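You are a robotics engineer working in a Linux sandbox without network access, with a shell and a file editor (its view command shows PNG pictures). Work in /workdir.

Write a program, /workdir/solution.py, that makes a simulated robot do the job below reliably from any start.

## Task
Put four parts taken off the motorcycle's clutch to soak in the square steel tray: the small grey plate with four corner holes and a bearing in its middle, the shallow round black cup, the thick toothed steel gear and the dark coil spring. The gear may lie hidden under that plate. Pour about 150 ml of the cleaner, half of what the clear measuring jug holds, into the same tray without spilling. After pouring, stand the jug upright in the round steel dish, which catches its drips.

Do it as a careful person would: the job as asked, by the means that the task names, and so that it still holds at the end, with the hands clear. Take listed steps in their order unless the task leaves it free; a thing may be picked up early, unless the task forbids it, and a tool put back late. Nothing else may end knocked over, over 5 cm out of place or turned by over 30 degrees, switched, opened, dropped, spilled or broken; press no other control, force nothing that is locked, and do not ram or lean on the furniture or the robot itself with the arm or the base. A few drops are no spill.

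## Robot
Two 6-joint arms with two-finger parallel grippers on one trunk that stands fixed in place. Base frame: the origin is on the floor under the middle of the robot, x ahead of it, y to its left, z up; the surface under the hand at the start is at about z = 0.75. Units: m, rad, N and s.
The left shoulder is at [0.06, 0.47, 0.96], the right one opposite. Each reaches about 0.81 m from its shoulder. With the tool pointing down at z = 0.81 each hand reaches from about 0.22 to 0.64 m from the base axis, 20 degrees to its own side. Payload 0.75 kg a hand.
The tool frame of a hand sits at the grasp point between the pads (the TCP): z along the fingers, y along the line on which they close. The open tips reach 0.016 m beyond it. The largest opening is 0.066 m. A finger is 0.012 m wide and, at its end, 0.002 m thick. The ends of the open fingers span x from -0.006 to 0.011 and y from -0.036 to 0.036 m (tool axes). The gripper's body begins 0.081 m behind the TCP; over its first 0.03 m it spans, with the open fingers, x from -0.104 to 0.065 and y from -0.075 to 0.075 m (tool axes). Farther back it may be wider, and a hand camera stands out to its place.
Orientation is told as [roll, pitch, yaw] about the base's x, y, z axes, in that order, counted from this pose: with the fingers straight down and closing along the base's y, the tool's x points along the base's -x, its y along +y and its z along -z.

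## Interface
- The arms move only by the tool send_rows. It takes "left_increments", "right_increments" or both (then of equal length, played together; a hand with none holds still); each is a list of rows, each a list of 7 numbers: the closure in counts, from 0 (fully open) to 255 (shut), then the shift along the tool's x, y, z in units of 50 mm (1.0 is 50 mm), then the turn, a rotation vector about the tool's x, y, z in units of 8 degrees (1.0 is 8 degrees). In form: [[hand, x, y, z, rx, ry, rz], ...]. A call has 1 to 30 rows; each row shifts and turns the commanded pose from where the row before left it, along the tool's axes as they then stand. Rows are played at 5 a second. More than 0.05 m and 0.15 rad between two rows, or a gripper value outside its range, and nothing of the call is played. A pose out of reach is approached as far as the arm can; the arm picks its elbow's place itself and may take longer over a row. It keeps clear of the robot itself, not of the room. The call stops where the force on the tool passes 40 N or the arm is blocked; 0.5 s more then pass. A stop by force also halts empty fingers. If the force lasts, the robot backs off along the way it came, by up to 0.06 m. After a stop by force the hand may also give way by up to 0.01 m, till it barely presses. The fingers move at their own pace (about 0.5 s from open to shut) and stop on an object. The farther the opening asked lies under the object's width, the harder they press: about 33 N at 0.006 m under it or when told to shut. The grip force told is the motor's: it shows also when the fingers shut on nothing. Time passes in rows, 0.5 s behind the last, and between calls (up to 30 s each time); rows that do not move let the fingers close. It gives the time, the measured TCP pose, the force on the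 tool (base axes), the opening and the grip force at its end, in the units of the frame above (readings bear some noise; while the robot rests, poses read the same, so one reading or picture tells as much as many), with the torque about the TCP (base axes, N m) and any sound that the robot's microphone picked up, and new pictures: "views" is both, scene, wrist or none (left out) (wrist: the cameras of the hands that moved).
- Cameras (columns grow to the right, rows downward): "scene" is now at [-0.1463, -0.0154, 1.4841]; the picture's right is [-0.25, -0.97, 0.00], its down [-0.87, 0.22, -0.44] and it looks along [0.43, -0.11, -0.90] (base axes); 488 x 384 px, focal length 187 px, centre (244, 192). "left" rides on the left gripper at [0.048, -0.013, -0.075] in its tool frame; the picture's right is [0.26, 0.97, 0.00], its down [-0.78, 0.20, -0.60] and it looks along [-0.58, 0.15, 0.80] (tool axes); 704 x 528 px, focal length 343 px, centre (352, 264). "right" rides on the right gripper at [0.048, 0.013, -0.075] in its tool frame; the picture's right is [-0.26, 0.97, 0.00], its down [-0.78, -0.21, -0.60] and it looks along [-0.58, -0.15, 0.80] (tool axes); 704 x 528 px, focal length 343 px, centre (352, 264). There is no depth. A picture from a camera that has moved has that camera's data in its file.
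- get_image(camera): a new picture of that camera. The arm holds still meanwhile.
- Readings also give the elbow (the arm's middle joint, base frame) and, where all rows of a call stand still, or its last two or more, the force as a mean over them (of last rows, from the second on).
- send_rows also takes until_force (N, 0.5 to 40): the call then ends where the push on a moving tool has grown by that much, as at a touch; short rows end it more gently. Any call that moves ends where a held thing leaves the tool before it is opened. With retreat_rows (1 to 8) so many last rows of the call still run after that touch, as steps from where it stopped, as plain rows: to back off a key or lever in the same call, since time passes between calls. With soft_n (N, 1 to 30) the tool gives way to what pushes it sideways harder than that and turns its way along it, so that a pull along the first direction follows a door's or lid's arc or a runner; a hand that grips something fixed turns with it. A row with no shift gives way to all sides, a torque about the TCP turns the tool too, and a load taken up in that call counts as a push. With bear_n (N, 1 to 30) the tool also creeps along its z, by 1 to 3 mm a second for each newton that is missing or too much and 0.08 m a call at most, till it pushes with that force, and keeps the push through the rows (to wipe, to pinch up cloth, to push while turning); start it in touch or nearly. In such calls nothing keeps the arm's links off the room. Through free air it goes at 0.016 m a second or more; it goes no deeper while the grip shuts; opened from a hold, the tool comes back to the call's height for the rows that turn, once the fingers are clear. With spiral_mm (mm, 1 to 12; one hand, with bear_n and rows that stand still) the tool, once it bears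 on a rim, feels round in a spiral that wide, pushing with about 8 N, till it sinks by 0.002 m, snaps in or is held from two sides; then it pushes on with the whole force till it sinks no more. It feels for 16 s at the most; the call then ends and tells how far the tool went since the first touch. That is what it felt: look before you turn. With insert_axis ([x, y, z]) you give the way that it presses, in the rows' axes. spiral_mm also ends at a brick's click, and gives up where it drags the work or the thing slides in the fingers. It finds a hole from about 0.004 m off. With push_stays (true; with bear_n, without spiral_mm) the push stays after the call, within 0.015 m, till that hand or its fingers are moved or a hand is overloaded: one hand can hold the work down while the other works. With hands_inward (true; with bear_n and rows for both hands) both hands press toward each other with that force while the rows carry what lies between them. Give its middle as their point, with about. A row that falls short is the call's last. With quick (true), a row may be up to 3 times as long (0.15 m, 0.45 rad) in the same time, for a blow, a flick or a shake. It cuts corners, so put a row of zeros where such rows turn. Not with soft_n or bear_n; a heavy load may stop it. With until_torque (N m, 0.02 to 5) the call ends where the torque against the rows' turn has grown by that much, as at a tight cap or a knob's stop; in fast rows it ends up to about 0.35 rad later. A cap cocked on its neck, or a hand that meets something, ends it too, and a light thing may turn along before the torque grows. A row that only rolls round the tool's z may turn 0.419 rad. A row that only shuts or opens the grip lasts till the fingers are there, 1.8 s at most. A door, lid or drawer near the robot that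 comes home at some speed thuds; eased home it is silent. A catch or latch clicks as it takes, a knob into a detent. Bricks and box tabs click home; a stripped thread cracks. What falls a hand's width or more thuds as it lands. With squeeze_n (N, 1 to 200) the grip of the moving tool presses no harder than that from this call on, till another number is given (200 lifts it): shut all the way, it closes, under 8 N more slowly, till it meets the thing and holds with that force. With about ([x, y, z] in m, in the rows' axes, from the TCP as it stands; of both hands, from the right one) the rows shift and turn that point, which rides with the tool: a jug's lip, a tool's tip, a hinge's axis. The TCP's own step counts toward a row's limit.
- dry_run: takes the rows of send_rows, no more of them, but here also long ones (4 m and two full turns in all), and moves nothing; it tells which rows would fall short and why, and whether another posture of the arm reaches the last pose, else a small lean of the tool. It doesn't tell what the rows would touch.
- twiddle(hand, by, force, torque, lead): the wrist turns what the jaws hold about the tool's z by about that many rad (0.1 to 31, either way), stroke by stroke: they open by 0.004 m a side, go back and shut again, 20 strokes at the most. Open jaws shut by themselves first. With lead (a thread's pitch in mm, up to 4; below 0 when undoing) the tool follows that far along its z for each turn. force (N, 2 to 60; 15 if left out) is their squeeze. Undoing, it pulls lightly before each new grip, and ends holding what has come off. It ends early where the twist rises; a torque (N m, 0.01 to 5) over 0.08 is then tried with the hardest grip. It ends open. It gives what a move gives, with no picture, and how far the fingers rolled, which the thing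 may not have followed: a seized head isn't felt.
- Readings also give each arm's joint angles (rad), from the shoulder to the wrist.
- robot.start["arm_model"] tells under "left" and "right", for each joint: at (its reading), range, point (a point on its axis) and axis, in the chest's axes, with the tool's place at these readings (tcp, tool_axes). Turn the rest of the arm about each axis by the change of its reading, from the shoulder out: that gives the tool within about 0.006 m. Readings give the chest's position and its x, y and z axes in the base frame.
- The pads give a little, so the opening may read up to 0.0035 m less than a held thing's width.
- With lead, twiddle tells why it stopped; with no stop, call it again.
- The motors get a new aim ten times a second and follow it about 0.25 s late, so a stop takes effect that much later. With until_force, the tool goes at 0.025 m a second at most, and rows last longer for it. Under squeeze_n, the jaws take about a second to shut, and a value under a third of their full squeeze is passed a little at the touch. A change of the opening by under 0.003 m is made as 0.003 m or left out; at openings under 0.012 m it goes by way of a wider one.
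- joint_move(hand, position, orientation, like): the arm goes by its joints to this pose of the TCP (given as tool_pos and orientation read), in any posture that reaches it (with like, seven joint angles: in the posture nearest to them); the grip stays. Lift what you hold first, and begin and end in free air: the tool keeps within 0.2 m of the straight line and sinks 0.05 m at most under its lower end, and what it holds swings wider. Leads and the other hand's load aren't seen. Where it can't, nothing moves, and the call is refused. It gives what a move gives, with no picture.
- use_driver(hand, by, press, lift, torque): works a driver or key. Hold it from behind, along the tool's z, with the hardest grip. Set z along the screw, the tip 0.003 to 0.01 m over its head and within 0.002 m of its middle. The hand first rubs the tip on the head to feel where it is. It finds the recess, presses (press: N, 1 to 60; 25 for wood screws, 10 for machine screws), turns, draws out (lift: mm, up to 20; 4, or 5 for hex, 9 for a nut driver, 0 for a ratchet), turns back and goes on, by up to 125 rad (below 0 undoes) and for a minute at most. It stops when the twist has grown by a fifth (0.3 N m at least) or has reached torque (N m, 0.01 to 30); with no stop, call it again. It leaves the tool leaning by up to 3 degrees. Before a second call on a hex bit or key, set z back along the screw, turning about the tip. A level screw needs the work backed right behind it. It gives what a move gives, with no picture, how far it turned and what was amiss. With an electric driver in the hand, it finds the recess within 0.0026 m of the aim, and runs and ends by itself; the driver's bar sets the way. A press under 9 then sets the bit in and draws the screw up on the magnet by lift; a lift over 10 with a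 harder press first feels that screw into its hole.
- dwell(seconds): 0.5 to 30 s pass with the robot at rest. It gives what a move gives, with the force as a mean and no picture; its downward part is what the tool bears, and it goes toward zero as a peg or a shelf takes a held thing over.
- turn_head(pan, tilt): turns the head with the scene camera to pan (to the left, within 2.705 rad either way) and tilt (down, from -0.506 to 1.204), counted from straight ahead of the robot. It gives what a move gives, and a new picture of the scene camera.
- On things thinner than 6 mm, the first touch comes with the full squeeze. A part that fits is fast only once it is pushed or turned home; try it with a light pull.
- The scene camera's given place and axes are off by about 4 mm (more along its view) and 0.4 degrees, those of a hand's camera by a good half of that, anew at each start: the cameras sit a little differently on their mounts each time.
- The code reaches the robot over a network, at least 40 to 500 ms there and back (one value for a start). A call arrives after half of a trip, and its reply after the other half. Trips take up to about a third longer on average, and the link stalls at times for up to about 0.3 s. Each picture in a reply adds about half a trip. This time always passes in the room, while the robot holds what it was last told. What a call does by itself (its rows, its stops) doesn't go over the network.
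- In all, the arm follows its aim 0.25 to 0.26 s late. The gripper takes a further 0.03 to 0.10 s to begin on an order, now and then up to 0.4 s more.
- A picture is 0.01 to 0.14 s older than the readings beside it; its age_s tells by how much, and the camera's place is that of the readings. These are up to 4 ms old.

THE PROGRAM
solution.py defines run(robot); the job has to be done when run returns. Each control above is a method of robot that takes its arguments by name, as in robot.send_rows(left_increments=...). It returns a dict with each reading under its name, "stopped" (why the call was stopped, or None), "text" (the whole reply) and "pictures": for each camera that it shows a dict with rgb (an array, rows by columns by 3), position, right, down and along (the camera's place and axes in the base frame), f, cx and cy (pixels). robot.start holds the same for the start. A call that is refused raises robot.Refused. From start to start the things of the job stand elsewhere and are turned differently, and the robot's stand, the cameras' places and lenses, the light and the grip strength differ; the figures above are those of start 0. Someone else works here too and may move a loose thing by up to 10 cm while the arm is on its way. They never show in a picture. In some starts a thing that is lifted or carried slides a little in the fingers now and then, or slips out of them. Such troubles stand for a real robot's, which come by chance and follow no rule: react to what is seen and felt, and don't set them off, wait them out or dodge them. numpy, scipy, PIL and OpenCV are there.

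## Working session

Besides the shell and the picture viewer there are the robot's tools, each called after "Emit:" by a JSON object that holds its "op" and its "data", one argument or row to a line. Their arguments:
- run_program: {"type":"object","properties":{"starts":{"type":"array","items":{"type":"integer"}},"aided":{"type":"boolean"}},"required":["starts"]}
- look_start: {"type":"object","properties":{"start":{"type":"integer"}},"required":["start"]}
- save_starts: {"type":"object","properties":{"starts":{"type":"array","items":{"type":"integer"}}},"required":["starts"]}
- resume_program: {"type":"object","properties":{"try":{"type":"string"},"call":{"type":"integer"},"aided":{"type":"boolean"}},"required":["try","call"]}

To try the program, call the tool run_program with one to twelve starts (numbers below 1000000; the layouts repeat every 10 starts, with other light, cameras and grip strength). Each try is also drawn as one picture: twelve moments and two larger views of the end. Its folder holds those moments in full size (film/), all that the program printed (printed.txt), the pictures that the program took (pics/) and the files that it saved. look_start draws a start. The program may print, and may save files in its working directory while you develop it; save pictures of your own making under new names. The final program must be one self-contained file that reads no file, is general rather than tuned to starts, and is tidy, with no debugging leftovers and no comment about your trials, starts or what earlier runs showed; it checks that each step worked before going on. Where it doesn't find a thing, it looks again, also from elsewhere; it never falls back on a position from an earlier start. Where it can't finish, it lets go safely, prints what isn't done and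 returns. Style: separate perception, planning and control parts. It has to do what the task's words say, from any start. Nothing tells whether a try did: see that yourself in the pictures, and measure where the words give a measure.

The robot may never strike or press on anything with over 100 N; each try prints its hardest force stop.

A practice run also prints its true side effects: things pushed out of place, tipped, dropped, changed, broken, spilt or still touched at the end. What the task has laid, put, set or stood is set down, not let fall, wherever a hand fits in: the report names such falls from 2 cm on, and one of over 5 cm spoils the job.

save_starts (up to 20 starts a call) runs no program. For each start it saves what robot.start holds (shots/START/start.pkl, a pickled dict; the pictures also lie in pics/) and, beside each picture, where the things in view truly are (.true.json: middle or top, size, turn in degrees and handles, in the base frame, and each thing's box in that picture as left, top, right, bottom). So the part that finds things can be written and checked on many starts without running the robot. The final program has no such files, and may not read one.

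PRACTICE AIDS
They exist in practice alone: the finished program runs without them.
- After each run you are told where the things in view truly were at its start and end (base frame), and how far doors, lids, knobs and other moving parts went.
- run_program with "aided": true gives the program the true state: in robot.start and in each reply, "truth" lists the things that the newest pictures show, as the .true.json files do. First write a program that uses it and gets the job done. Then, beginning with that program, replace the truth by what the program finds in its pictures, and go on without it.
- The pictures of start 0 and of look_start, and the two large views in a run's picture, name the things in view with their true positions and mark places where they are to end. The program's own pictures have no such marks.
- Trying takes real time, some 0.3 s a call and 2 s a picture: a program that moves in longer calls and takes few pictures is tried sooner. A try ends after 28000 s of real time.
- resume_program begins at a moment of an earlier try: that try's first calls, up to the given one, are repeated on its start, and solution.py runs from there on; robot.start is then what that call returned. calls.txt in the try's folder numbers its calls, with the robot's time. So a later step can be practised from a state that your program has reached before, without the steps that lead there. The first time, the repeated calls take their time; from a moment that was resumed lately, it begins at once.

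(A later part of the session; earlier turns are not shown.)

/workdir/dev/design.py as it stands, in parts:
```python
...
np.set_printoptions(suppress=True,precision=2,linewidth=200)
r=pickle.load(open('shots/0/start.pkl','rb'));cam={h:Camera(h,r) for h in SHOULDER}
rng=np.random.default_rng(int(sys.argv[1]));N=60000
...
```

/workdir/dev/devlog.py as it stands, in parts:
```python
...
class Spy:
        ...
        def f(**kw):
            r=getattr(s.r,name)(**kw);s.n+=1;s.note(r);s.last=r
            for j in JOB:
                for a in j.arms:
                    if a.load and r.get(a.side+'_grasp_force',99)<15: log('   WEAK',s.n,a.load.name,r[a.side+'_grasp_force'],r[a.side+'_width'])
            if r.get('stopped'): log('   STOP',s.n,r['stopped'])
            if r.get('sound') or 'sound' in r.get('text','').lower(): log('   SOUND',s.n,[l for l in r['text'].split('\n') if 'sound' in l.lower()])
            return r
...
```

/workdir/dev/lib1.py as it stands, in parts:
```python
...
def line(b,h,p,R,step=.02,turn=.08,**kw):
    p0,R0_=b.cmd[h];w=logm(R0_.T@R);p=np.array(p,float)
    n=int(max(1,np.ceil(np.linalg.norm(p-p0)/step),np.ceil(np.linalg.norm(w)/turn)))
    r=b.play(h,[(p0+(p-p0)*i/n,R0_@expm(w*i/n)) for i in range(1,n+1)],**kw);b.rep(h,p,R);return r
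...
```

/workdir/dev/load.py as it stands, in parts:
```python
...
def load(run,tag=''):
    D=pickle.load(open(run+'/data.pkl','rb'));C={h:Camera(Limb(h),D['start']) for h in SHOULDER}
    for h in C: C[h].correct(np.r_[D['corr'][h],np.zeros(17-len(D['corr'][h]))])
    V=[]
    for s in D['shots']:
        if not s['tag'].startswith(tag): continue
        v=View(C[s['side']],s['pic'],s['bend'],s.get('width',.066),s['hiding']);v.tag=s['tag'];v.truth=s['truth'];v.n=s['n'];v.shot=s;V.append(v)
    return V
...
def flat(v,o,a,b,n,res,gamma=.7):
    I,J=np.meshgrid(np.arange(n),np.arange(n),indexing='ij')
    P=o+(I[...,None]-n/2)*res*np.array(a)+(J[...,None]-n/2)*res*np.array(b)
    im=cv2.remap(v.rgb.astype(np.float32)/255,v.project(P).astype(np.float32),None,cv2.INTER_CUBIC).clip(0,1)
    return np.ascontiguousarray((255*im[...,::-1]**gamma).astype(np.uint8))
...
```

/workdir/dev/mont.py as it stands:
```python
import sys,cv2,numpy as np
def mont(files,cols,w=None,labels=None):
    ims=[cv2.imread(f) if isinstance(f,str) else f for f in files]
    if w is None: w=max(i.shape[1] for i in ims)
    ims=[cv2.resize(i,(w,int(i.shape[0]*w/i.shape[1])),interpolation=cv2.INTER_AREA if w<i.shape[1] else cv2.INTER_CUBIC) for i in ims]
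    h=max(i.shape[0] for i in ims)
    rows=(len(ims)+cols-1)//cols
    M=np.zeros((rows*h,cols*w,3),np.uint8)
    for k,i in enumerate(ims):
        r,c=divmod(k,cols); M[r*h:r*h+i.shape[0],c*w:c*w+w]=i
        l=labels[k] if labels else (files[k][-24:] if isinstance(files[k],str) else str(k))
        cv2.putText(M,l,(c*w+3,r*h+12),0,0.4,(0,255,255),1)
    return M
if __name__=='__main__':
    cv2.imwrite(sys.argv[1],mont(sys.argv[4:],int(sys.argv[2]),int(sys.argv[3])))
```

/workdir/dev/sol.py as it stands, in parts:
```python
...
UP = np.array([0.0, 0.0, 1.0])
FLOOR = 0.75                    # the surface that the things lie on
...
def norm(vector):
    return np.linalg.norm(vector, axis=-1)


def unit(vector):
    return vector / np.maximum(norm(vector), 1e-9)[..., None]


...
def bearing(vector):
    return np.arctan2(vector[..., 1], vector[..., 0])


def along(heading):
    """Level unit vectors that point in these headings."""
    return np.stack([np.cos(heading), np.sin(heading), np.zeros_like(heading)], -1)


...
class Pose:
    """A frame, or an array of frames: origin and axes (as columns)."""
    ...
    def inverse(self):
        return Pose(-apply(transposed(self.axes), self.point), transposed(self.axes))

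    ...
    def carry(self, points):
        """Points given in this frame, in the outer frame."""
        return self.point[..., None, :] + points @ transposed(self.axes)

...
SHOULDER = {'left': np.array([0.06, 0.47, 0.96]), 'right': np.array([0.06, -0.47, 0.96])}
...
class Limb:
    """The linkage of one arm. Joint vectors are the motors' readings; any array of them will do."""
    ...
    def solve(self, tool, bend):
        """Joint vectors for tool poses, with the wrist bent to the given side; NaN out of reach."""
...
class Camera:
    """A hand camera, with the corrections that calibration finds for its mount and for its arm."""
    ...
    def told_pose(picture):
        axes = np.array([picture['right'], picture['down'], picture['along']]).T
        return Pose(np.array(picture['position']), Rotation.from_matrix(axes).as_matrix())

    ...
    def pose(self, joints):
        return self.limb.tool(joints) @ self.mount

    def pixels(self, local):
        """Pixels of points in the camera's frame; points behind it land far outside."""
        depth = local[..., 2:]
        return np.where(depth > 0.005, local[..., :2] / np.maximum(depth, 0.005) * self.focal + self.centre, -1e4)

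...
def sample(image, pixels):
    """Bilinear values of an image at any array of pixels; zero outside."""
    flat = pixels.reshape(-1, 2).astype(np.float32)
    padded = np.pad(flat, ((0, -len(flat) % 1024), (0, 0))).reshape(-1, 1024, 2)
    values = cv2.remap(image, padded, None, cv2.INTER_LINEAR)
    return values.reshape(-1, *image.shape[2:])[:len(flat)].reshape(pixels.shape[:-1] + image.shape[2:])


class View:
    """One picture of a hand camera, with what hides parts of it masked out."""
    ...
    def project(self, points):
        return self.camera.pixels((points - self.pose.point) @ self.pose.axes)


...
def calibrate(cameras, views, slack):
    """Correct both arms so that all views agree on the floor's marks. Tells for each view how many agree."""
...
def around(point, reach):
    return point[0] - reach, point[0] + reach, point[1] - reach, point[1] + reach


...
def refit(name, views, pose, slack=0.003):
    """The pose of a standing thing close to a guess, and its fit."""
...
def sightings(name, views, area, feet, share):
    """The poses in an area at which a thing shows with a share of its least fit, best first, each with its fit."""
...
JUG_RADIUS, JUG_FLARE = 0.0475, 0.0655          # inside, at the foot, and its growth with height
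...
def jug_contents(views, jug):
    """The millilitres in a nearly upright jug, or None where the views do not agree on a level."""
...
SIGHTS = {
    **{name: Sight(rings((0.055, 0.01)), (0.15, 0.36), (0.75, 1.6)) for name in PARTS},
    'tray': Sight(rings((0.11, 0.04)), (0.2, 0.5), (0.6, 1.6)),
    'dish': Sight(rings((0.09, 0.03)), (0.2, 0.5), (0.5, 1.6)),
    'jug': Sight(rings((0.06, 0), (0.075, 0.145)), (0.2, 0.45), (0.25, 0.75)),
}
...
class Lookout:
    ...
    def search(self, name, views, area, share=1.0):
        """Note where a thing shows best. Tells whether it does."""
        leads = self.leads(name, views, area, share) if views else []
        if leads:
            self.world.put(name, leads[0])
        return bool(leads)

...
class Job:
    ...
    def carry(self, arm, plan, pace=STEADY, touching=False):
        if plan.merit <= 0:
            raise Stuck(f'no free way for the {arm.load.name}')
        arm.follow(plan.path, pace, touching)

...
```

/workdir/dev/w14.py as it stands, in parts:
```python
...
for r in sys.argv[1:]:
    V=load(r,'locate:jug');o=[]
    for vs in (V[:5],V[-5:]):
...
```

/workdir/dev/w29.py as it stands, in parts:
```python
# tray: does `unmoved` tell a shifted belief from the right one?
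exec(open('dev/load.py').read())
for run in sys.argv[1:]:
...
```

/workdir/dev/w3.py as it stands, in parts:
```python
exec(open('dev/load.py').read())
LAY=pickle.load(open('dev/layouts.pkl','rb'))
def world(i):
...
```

Emit:
{"op": "run_program", "data": {
  "starts": [100,101,102,103,104,105]
}}

```text
start 100: the program ran to its end; ended at 707 s after 329 calls; force stops 0; side effects: none; picture: runs/039_start100/film.png
truly, at the start (base frame, m): clutch lifter plate middle [0.632, 0.066, 0.774], turned -112.0 degrees; steel soaking tray middle [0.343, 0.172, 0.77], turned -124.0 degrees; oil spinner cup middle [0.585, 0.044, 0.76], turned -90.0 degrees; primary drive gear middle [0.639, 0.079, 0.76], turned -90.0 degrees; used clutch spring middle [0.572, 0.2, 0.759], turned -90.0 degrees; measuring jug middle [0.389, -0.1, 0.822], turned -90.0 degrees; steel bolt dish middle [0.562, -0.216, 0.766], turned -173.0 degrees; wire brush middle [0.265, -0.27, 0.77], turned 88.0 degrees; blue plastic scraper middle [0.374, -0.244, 0.761], turned 85.0 degrees
truly, at the end (base frame, m): clutch lifter plate middle [0.392, 0.186, 0.76], turned -65.0 degrees; steel soaking tray middle [0.343, 0.172, 0.77], turned -124.0 degrees; oil spinner cup middle [0.343, 0.121, 0.761], turned -173.0 degrees; primary drive gear middle [0.283, 0.164, 0.761], turned 136.0 degrees; measuring jug middle [0.563, -0.23, 0.826], turned -92.0 degrees; steel bolt dish middle [0.562, -0.216, 0.766], turned -173.0 degrees; blue plastic scraper middle [0.374, -0.244, 0.761], turned 85.0 degrees; wire brush middle [0.265, -0.27, 0.77], turned 88.0 degrees; oily grey rag middle [0.29, -0.55, 0.758], its own corners [[0.351, -0.473, 0.751], [0.386, -0.562, 0.751],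 [0.261, -0.656, 0.751], [0.201, -0.539, 0.749]], 72% lying open; low round stool middle [0.565, 0.553, 0.833], turned -90.0 degrees; new friction plate middle [0.515, -0.498, 0.76], turned -57.0 degrees; new friction plate middle [0.515, -0.497, 0.757], turned -68.0 degrees; new friction plate middle [0.515, -0.496, 0.754], turned -79.0 degrees; new friction plate middle [0.515, -0.495, 0.751], turned -90.0 degrees
Done, with about 143 ml poured.

start 101: the program ran to its end; ended at 767 s after 339 calls; force stops 0; side effects: none; picture: runs/039_start101/film.png
truly, at the start (base frame, m): clutch lifter plate middle [0.632, 0.116, 0.774], turned -112.0 degrees; steel soaking tray middle [0.365, 0.188, 0.77], turned 167.0 degrees; oil spinner cup middle [0.585, 0.094, 0.76], turned -90.0 degrees; used clutch spring middle [0.572, 0.25, 0.759], turned -90.0 degrees; measuring jug middle [0.389, -0.05, 0.822], turned -90.0 degrees; steel bolt dish middle [0.548, -0.2, 0.766], turned -83.0 degrees; wire brush middle [0.265, -0.22, 0.77], turned 88.0 degrees; blue plastic scraper middle [0.374, -0.194, 0.761], turned 85.0 degrees; socket extension bar middle [0.644, 0.303, 0.763], turned -90.0 degrees; small nut middle [0.604, 0.443, 0.752], turned -80.0 degrees; low round stool middle [0.565, 0.603, 0.833], turned -90.0 degrees; steel socket middle [0.681, 0.172, 0.764], turned -163.0 degrees; short steel bar middle [0.706, 0.256, 0.755], turned -90.0 degrees; black side panel middle [0.653, 0.101, 0.762], turned -90.0 degrees; clutch flange bolt middle [0.686, 0.121, 0.758], turned 56.0 degrees; clutch flange bolt middle [0.667, 0.084, 0.757], turned 75.0 degrees
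truly, at the end (base frame, m): clutch lifter plate middle [0.407, 0.215, 0.76], turned -56.0 degrees; steel soaking tray middle [0.365, 0.188, 0.77], turned 167.0 degrees; oil spinner cup middle [0.339, 0.152, 0.761], turned 159.0 degrees; primary drive gear middle [0.406, 0.148, 0.761], turned -92.0 degrees; measuring jug middle [0.547, -0.212, 0.826], turned -92.0 degrees; steel bolt dish middle [0.548, -0.2, 0.766], turned -83.0 degrees; blue plastic scraper middle [0.374, -0.194, 0.761], turned 85.0 degrees; oily grey rag middle [0.29, -0.5, 0.758], its own corners [[0.351, -0.423, 0.751], [0.386, -0.512, 0.751], [0.261, -0.606, 0.751], [0.201, -0.489, 0.749]], 72% lying open; wire brush middle [0.265, -0.22, 0.77], turned 88.0 degrees; new friction plate middle [0.515, -0.448, 0.76], turned -57.0 degrees; new friction plate middle [0.515, -0.447, 0.757], turned -68.0 degrees; new friction plate middle [0.515, -0.446, 0.754], turned -79.0 degrees; new friction plate middle [0.515, -0.445, 0.751], turned -90.0 degrees; low round stool middle [0.565, 0.603, 0.833], turned -90.0 degrees
Done, with about 148 ml poured.

start 102: the program ran to its end; ended at 1366 s after 520 calls; force stops 0; side effects: none; picture: runs/039_start102/film.png
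truly, at the start (base frame, m): clutch lifter plate middle [0.582, 0.066, 0.774], turned -112.0 degrees; steel soaking tray middle [0.312, 0.25, 0.77], turned -4.0 degrees; oil spinner cup middle [0.535, 0.044, 0.76], turned -90.0 degrees; primary drive gear middle [0.589, 0.079, 0.76], turned -90.0 degrees; used clutch spring middle [0.522, 0.2, 0.759], turned -90.0 degrees; measuring jug middle [0.288, -0.021, 0.822], turned 101.0 degrees; steel bolt dish middle [0.513, -0.224, 0.766], turned 91.0 degrees; blue plastic scraper middle [0.324, -0.244, 0.761], turned 85.0 degrees; wire brush middle [0.215, -0.27, 0.77], turned 88.0 degrees; black side panel middle [0.603, 0.051, 0.762], turned -90.0 degrees; clutch flange bolt middle [0.617, 0.034, 0.757], turned 75.0 degrees; clutch flange bolt middle [0.633, 0.045, 0.757], turned 64.0 degrees; socket extension bar middle [0.594, 0.252, 0.763], turned -90.0 degrees; clutch flange bolt middle [0.636, 0.057, 0.757], turned 61.0 degrees; clutch flange bolt middle [0.636, 0.071, 0.758], turned 56.0 degrees; steel socket middle [0.631, 0.122, 0.764], turned -163.0 degrees
truly, at the end (base frame, m): clutch lifter plate middle [0.281, 0.218, 0.76], turned 145.0 degrees; steel soaking tray middle [0.312, 0.25, 0.77], turned -4.0 degrees; oil spinner cup middle [0.352, 0.269, 0.761], turned -75.0 degrees; primary drive gear middle [0.343, 0.197, 0.761], turned -131.0 degrees; measuring jug middle [0.513, -0.237, 0.826], turned -83.0 degrees; steel bolt dish middle [0.513, -0.224, 0.766], turned 91.0 degrees; blue plastic scraper middle [0.324, -0.244, 0.761], turned 85.0 degrees; wire brush middle [0.215, -0.27, 0.77], turned 88.0 degrees; low round stool middle [0.516, 0.553, 0.833], turned -90.0 degrees; new friction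 plate middle [0.465, -0.498, 0.76], turned -57.0 degrees; new friction plate middle [0.465, -0.497, 0.757], turned -68.0 degrees; new friction plate middle [0.465, -0.496, 0.754], turned -79.0 degrees; new friction plate middle [0.465, -0.495, 0.751], turned -90.0 degrees; oily grey rag middle [0.24, -0.55, 0.758], its own corners [[0.301, -0.473, 0.751], [0.335, -0.562, 0.751], [0.211, -0.656, 0.751], [0.151, -0.539, 0.749]], 72% lying open
Done, with about 152 ml poured.

start 103: the program ran to its end; ended at 750 s after 341 calls; force stops 0; side effects: none; picture: runs/039_start103/film.png
truly, at the start (base frame, m): clutch lifter plate middle [0.632, 0.066, 0.774], turned -112.0 degrees; steel soaking tray middle [0.34, 0.181, 0.77], turned -103.0 degrees; oil spinner cup middle [0.585, 0.044, 0.76], turned -90.0 degrees; primary drive gear middle [0.639, 0.079, 0.76], turned -90.0 degrees; used clutch spring middle [0.572, 0.2, 0.759], turned -90.0 degrees; measuring jug middle [0.389, -0.1, 0.822], turned -90.0 degrees; steel bolt dish middle [0.54, -0.17, 0.766], turned -90.0 degrees; wire brush middle [0.265, -0.27, 0.77], turned 88.0 degrees; blue plastic scraper middle [0.374, -0.244, 0.761], turned 85.0 degrees
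truly, at the end (base frame, m): clutch lifter plate middle [0.383, 0.207, 0.76], turned -55.0 degrees; steel soaking tray middle [0.34, 0.181, 0.77], turned -103.0 degrees; oil spinner cup middle [0.359, 0.133, 0.761], turned -161.0 degrees; primary drive gear middle [0.293, 0.172, 0.761], turned 133.0 degrees; measuring jug middle [0.544, -0.184, 0.826], turned -83.0 degrees; steel bolt dish middle [0.54, -0.17, 0.766], turned -90.0 degrees; blue plastic scraper middle [0.374, -0.244, 0.761], turned 85.0 degrees; wire brush middle [0.265, -0.27, 0.77], turned 88.0 degrees; oily grey rag middle [0.29, -0.55, 0.758], its own corners [[0.351, -0.473, 0.751], [0.385, -0.562, 0.751], [0.261, -0.656, 0.751], [0.201, -0.539, 0.749]], 72% lying open; low round stool middle [0.566, 0.553, 0.833], turned -90.0 degrees; new friction plate middle [0.515, -0.498, 0.76], turned -57.0 degrees; new friction plate middle [0.515, -0.497, 0.757], turned -68.0 degrees; new friction plate middle [0.515, -0.496, 0.754], turned -79.0 degrees; new friction plate middle [0.515, -0.495, 0.751], turned -90.0 degrees
Done, with about 145 ml poured.

start 104: the program ran to its end; ended at 792 s after 353 calls; force stops 0; side effects: none; picture: runs/039_start104/film.png
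truly, at the start (base frame, m): clutch lifter plate middle [0.582, 0.016, 0.774], turned -112.0 degrees; steel soaking tray middle [0.305, 0.057, 0.77], turned -170.0 degrees; oil spinner cup middle [0.535, -0.006, 0.76], turned -90.0 degrees; primary drive gear middle [0.589, 0.029, 0.76], turned -90.0 degrees; used clutch spring middle [0.522, 0.15, 0.759], turned -90.0 degrees; measuring jug middle [0.339, -0.15, 0.822], turned -90.0 degrees; steel bolt dish middle [0.49, -0.22, 0.766], turned -90.0 degrees; socket extension bar middle [0.594, 0.202, 0.763], turned -90.0 degrees; wire brush middle [0.215, -0.32, 0.77], turned 88.0 degrees; small nut middle [0.554, 0.343, 0.752], turned -80.0 degrees; blue plastic scraper middle [0.324, -0.294, 0.761], turned 85.0 degrees; steel socket middle [0.631, 0.072, 0.764], turned -163.0 degrees; black side panel middle [0.603, 0.001, 0.762], turned -90.0 degrees; short steel bar middle [0.656, 0.156, 0.755], turned -90.0 degrees; clutch flange bolt middle [0.636, 0.021, 0.758], turned 56.0 degrees; clutch flange bolt middle [0.617, -0.016, 0.757], turned 75.0 degrees
truly, at the end (base frame, m): clutch lifter plate middle [0.338, 0.087, 0.76], turned -34.0 degrees; steel soaking tray middle [0.305, 0.057, 0.77], turned -170.0 degrees; oil spinner cup middle [0.272, 0.028, 0.761], turned 132.0 degrees; primary drive gear middle [0.353, 0.029, 0.761], turned -81.0 degrees; measuring jug middle [0.49, -0.234, 0.826], turned -93.0 degrees; steel bolt dish middle [0.49, -0.22, 0.766], turned -90.0 degrees; blue plastic scraper middle [0.324, -0.294, 0.761], turned 85.0 degrees; low round stool middle [0.516, 0.503, 0.833], turned -90.0 degrees; wire brush middle [0.215, -0.32, 0.77], turned 88.0 degrees; new friction plate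 middle [0.465, -0.548, 0.76], turned -57.0 degrees; new friction plate middle [0.465, -0.547, 0.757], turned -68.0 degrees; new friction plate middle [0.465, -0.546, 0.754], turned -79.0 degrees; new friction plate middle [0.465, -0.545, 0.751], turned -90.0 degrees; oily grey rag middle [0.24, -0.6, 0.758], its own corners [[0.301, -0.523, 0.751], [0.335, -0.612, 0.751], [0.211, -0.706, 0.751], [0.151, -0.589, 0.749]], 72% lying open
Done, with about 142 ml poured.

start 105: the program ran to its end; ended at 1091 s after 470 calls; force stops 0; side effects: none; picture: runs/039_start105/film.png
truly, at the start (base frame, m): clutch lifter plate middle [0.582, 0.066, 0.774], turned -112.0 degrees; steel soaking tray middle [0.321, 0.247, 0.77], turned 104.0 degrees; oil spinner cup middle [0.535, 0.044, 0.76], turned -90.0 degrees; primary drive gear middle [0.589, 0.079, 0.76], turned -90.0 degrees; used clutch spring middle [0.522, 0.2, 0.759], turned -90.0 degrees; measuring jug middle [0.281, 0.029, 0.822], turned 144.0 degrees; steel bolt dish middle [0.486, -0.257, 0.766], turned 138.0 degrees; wire brush middle [0.215, -0.27, 0.77], turned 88.0 degrees; blue plastic scraper middle [0.324, -0.244, 0.761], turned 85.0 degrees; black side panel middle [0.603, 0.051, 0.762], turned -90.0 degrees; clutch flange bolt middle [0.617, 0.034, 0.757], turned 75.0 degrees; clutch flange bolt middle [0.633, 0.045, 0.757], turned 64.0 degrees; clutch flange bolt middle [0.636, 0.057, 0.757], turned 61.0 degrees; clutch flange bolt middle [0.636, 0.071, 0.758], turned 56.0 degrees; socket extension bar middle [0.594, 0.253, 0.763], turned -90.0 degrees; small washer middle [0.633, -0.225, 0.751], turned -90.0 degrees
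truly, at the end (base frame, m): clutch lifter plate middle [0.347, 0.284, 0.76], turned -62.0 degrees; steel soaking tray middle [0.321, 0.247, 0.77], turned 104.0 degrees; oil spinner cup middle [0.292, 0.223, 0.761], turned 141.0 degrees; primary drive gear middle [0.359, 0.206, 0.761], turned -132.0 degrees; measuring jug middle [0.481, -0.242, 0.826], turned 117.0 degrees; steel bolt dish middle [0.486, -0.257, 0.766], turned 138.0 degrees; blue plastic scraper middle [0.324, -0.244, 0.761], turned 85.0 degrees; low round stool middle [0.515, 0.553, 0.833], turned -90.0 degrees; wire brush middle [0.215, -0.27, 0.77], turned 88.0 degrees; new friction plate middle [0.465, -0.498, 0.76], turned -57.0 degrees; new friction plate middle [0.465, -0.497, 0.757], turned -68.0 degrees; new friction plate middle [0.465, -0.496, 0.754], turned -79.0 degrees; new friction plate middle [0.465, -0.495, 0.751], turned -90.0 degrees; oily grey rag middle [0.24, -0.55, 0.758], its own corners [[0.301, -0.473, 0.751], [0.336, -0.562, 0.751], [0.211, -0.656, 0.751], [0.151, -0.539, 0.749]], 72% lying open
Done, with about 151 ml poured.
```

```bash
cd /workdir; ls runs/039_start100 runs/039_start100/film; ls runs/039_start100/pics | tail -4; ls runs/039_start100/pics | head -8; cat runs/039_start100/pics/$(ls runs/039_start100/pics | grep json | tail -1); tail -3 runs/039_start100/calls.txt | cut -c1-200
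```

```text
runs/039_start100:
calls.txt
film
film.png
pics
printed.txt
solution.py

runs/039_start100/film:
00_0s.png
01_31s.png
02_60s.png
03_114s.png
04_153s.png
05_199s.png
06_240s.png
07_301s.png
08_378s.png
09_469s.png
10_585s.png
11_707s.png
368_right.json
368_right.png
370_right.json
370_right.png
000_left.json
000_left.png
000_right.json
000_right.png
000_scene.json
000_scene.png
004_left.json
004_left.png
{"position": [0.4774, -0.3476, 1.1141], "right": [0.469, -0.8486, -0.245], "down": [-0.8832, -0.4482, -0.1381], "along": [0.0073, 0.2811, -0.9596], "f": 342.8, "cx": 352.0, "cy": 264.0, "age_s": 0.04}327 699.0 s send_rows
328 699.0 s get_image
329 706.6 s send_rows
```

View /workdir/runs/039_start100/film.png

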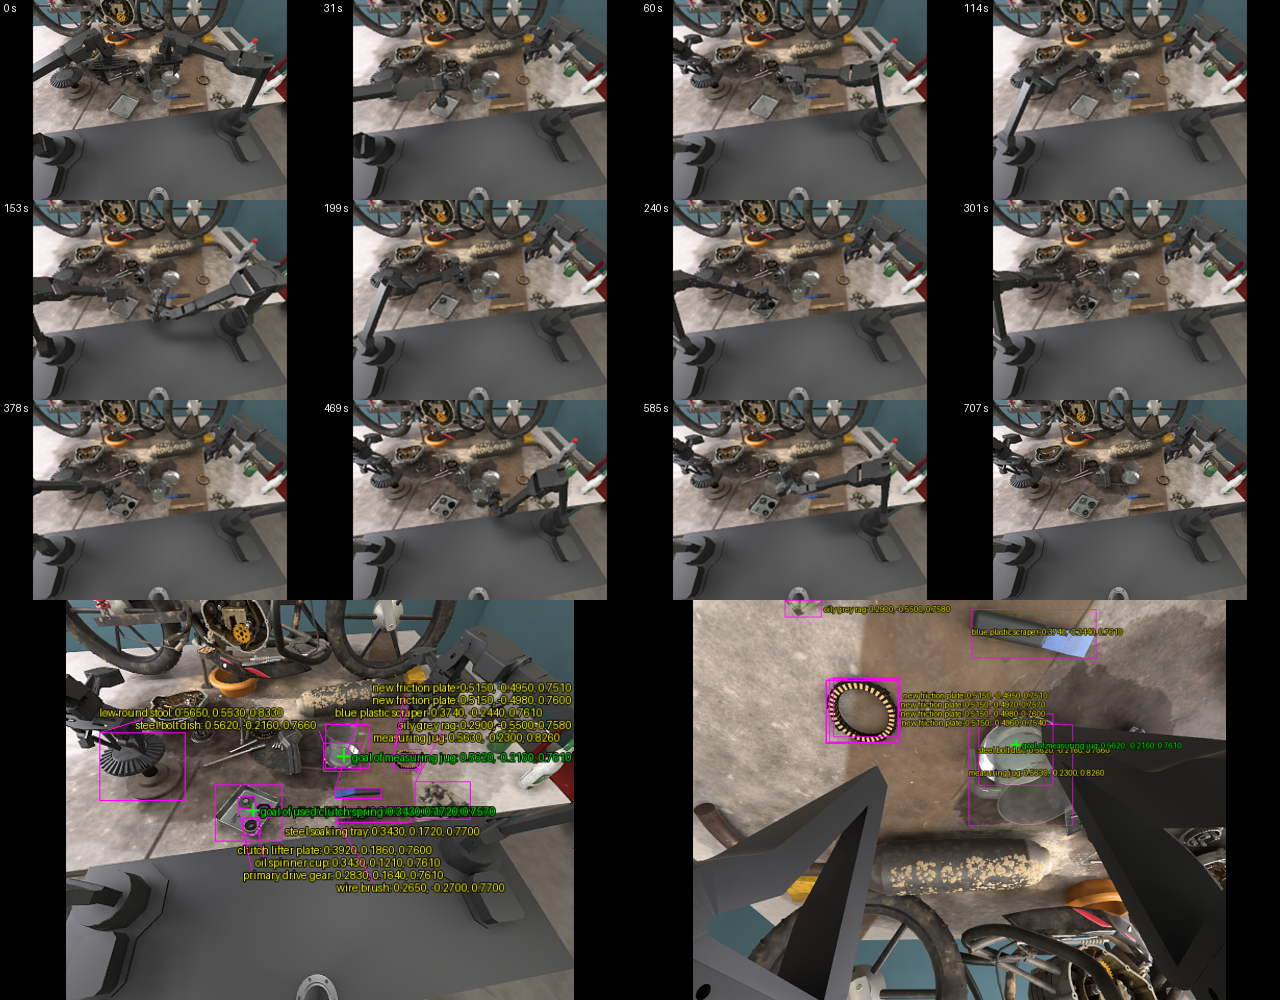

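```bash
cd /workdir; cat > dev/check.py <<'EOF'
# check.py runs/... : last close view of the tray, jug before and after, from the saved pictures
exec(open('dev/load.py').read())
import json,os,re
def pic(f):
    d=json.load(open(f));d['rgb']=cv2.imread(f[:-5]+'.png')[...,::-1].copy();return d
TRAY={0:(.343,.172),1:(.365,.188),2:(.312,.25),3:(.34,.181),4:(.305,.057),5:(.321,.247),6:(.328,.212),7:(.381,.102),8:None,9:(.29,.216)}
LAY=pickle.load(open('dev/layouts.pkl','rb'))
tiles=[];labels=[]
for run in sys.argv[2:]:
    n=int(re.search(r'start(\d+)',run)[1]);L={k:Pose(*p) for k,p in LAY[n%10].items()}
    C={}
    for h in SHOULDER:
        p=pic(run+'/pics/000_%s.json'%h);s0=pickle.load(open('shots/0/start.pkl','rb'));C[h]=Camera(Limb(h),s0);C[h].focal=p['f']
    fs=[f for f in sorted(glob.glob(run+'/pics/*.json'),key=lambda f:int(os.path.basename(f).split('_')[0])) if 'scene' not in f and '/000_' not in f]
    no=(np.zeros((0,3)),np.zeros(0))
    mk=lambda f:View(C['left' if 'left' in f else 'right'],pic(f),1,.066,no)
    calibrate([C['left'],C['right']],[mk(f) for f in fs[:14]],.09)
    def aimed(f,pts):
        p=json.load(open(f));c=C['left' if 'left' in f else 'right'];pose=c.pose(Limb(c.limb.side).solve(c.told_pose(p)@c.told_mount.inverse(),1))
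        return sample(c.free,c.pixels((pts-pose.point)@pose.axes)).mean(),norm(pose.point-pts.mean(0)),unit(pose.point-pts.mean(0))[2]
    tp=L['tray'].carry(SIGHTS['tray'].subject);k=max(i for i,f in enumerate(fs) if (lambda a:a[0]>.85 and a[1]<.5 and a[2]>.55)(aimed(f,tp)))
    v=mk(fs[k]);tiles.append(flat(v,L['tray'].point+.012*UP,(-1,0,0),(0,-1,0),300,.0008));labels.append('%d tray %d/%d'%(n,k,len(fs)))
    end=[mk(f) for f in fs[-5:]];je=sightings('jug',end,around(L['dish'].point,.1),(FLOOR,),.8)
    if not je: end=[mk(f) for f in fs[-8:-3]];je=sightings('jug',end,around(L['dish'].point,.1),(FLOOR,),.8)
    jp=L['jug'].carry(SIGHTS['jug'].subject);c=[i for i,f in enumerate(fs[14:],14) if (lambda a:a[0]>.85 and a[1]<.47 and a[2]<.72)(aimed(f,jp))]
    i=next(i for i in c if i+1 in c and i+2 in c and sightings('jug',[mk(f) for f in fs[i+3:i+5]],around(L['jug'].point,.1),(FLOOR,),1))
    beg=[mk(f) for f in fs[i:i+5]];jb=sightings('jug',beg,around(L['jug'].point,.1),(FLOOR,),.8)
    a,b=jug_contents(beg,jb[0][0]),jug_contents(end,je[0][0]) if je else None
    print(n,'before',a and round(a),'after',b and round(b),'poured',a and b and round(a-b),'|',open(run+'/printed.txt').read().strip().replace('\n',' / ')[-150:],flush=True)
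    for v,p in ((beg[0],jb[0][0]),(end[0],je[0][0])):
        r=unit(np.cross(UP,v.pose.point-p.point));tiles.append(flat(v,p.point+.06*UP,(0,0,-1),r,300,.0007));labels.append('%d jug'%n)
cv2.imwrite(sys.argv[1],mont(tiles,6,300,labels))
EOF
timeout 550 python3 dev/check.py /tmp/a.png runs/039_start10[0-5]
```

```text
100 before 308 after 152 poured 156 | Done, with about 143 ml poured.
101 before 307 after 148 poured 158 | Done, with about 148 ml poured.
102 before 294 after 137 poured 157 | Done, with about 152 ml poured.
103 before 309 after 156 poured 153 | Done, with about 145 ml poured.
104 before 303 after 165 poured 137 | Done, with about 142 ml poured.
105 before 300 after None poured None | Done, with about 151 ml poured.Traceback (most recent call last):
  File "/workdir/dev/check.py", line 30, in <module>
    for v,p in ((beg[0],jb[0][0]),(end[0],je[0][0])):
                                          ~~^^^
IndexError: list index out of range
```

View /tmp/a.png

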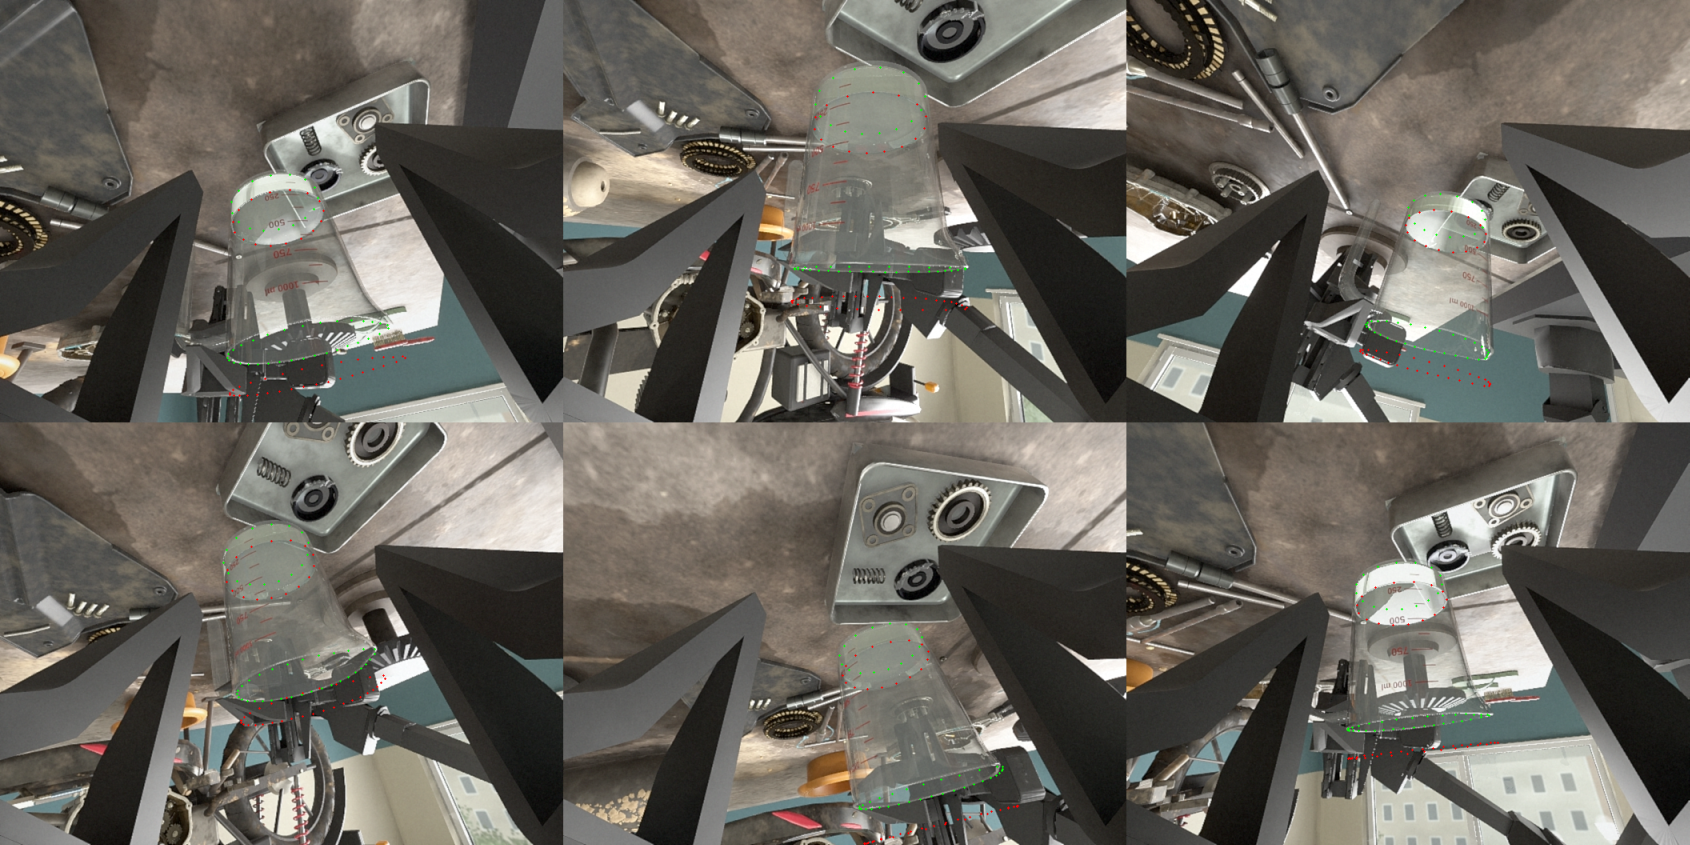

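```bash
cd /workdir; python3 - <<'EOF'
s=open('dev/check.py').read()
s=s.replace("mk=lambda f:View(C['left' if 'left' in f else 'right'],pic(f),1,.066,no)","mk=lambda f,b=1:View(C['left' if 'left' in f else 'right'],pic(f),b,.066,no)")
a=s.index("    end=[mk(f) for f in fs[-5:]]");b=s.index("    jp=L['jug']")
s=s[:a]+"""    tries=[(e,sightings('jug',e,around(L['dish'].point,.1),(FLOOR,),.8)) for b in (1,-1) for e in ([mk(f,b) for f in fs[-5:]],[mk(f,b) for f in fs[-8:-3]])]
    end,je=max(tries,key=lambda t:t[1][0][1] if t[1] else 0)
"""+s[b:]
open('dev/check.py','w').write(s)
EOF
timeout 550 python3 dev/check.py /tmp/b.png runs/039_start10[0-5]
```

```text
100 before 308 after 152 poured 156 | Done, with about 143 ml poured.
101 before 307 after 148 poured 158 | Done, with about 148 ml poured.
102 before 294 after 155 poured 139 | Done, with about 152 ml poured.
103 before 309 after 156 poured 153 | Done, with about 145 ml poured.
104 before 303 after 165 poured 137 | Done, with about 142 ml poured.
105 before 300 after 151 poured 149 | Done, with about 151 ml poured.
```

View /tmp/b.png

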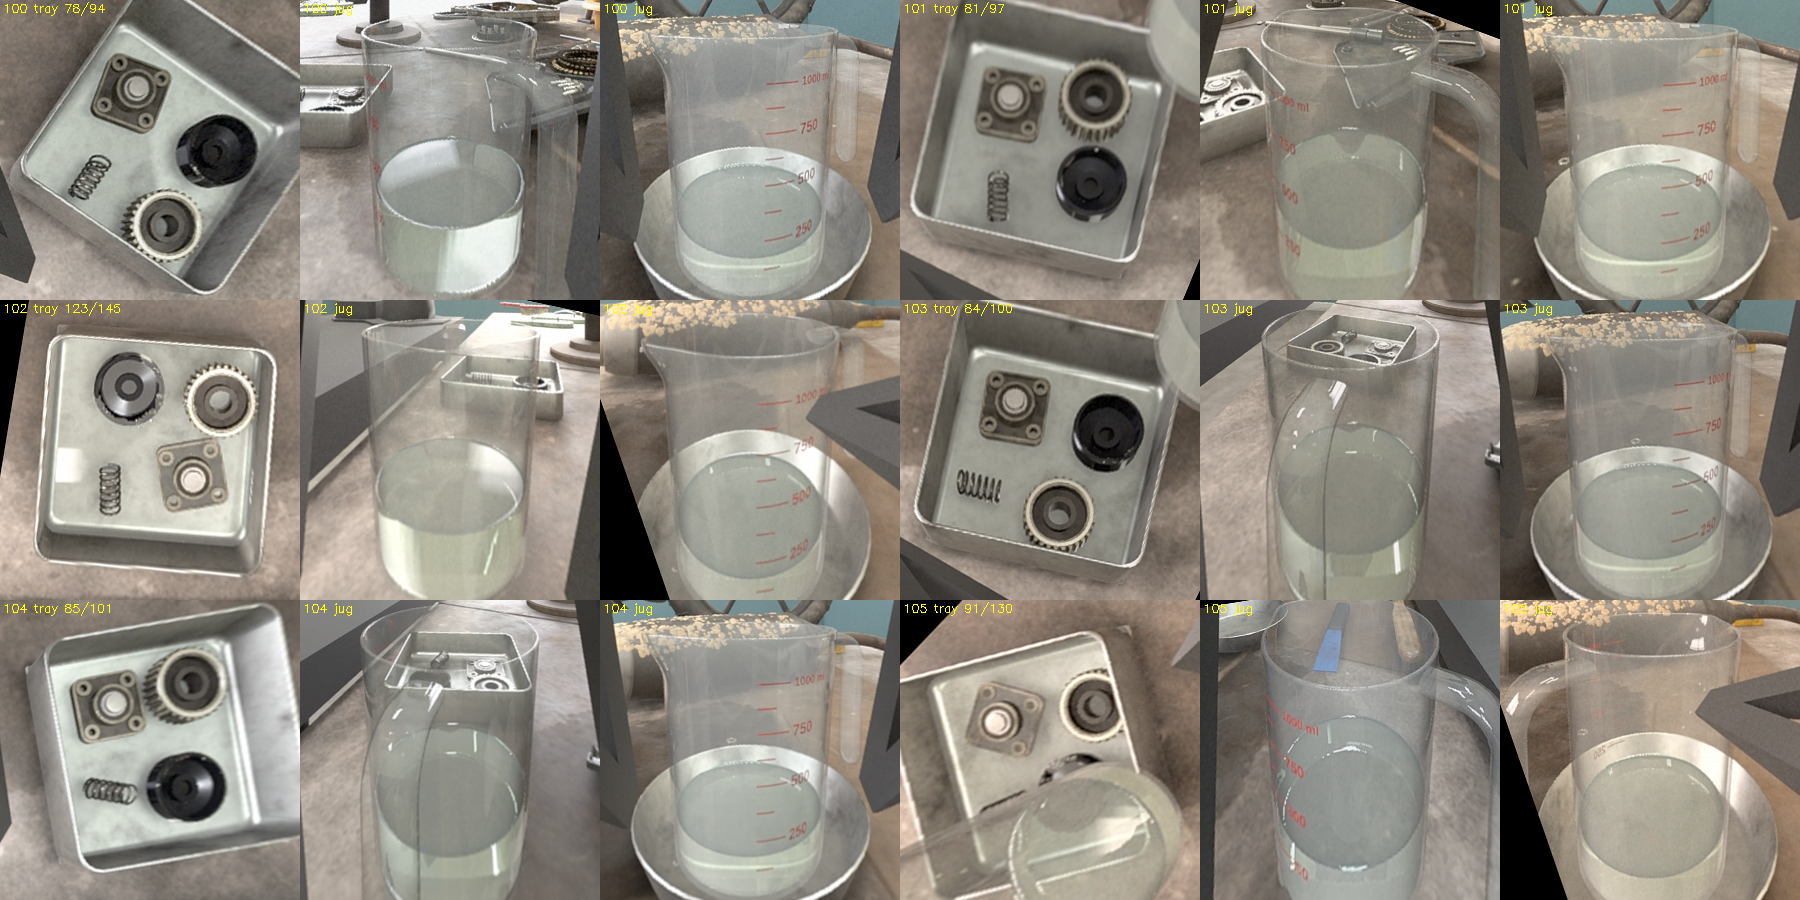

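```bash
cd /workdir; cat > /tmp/u.py <<'EOF'
exec(open('dev/load.py').read())
T=[]
for r in ('runs/034_start73','runs/034_start77','runs/038_start84'):
    V=load(r,'locate:jug')
    for vs in (V[:5],V[-5:]):
        p,f=refit('jug',vs,Pose(*vs[0].shot['things']['jug']));c=jug_contents(vs,p)
        best=None
        for v in vs[:3]:
            b=bearing(p.inverse().carry(v.pose.point[None])[0])
            s=np.cos(b-np.pi/2*1.0)
            if best is None or s>best[0]: best=(s,v,b)
        _,v,b=best
        z=np.arange(.1,0,-.0002);a=np.pi/2+np.linspace(-.7,.7,280)
        P=(JUG_RADIUS+.001+JUG_FLARE*z[:,None,None])*along(a)[None]+z[:,None,None]*UP
        im=cv2.remap(v.rgb,v.project(p.carry(P)).astype(np.float32),None,cv2.INTER_CUBIC)[...,::-1].copy()
        for k in range(0,100,10): cv2.line(im,(0,500-5*k),(14,500-5*k),(0,255,255),1);cv2.putText(im,str(k),(16,503-5*k),0,.35,(0,255,255))
        cv2.putText(im,'%s %.0f ml b%.0f'%(r[-2:],c,np.degrees(b)),(60,14),0,.5,(0,255,0));T.append(im)
cv2.imwrite('/tmp/c.png',np.hstack(T))
EOF
timeout 300 python3 /tmp/u.py
```

```text
(no output)
```

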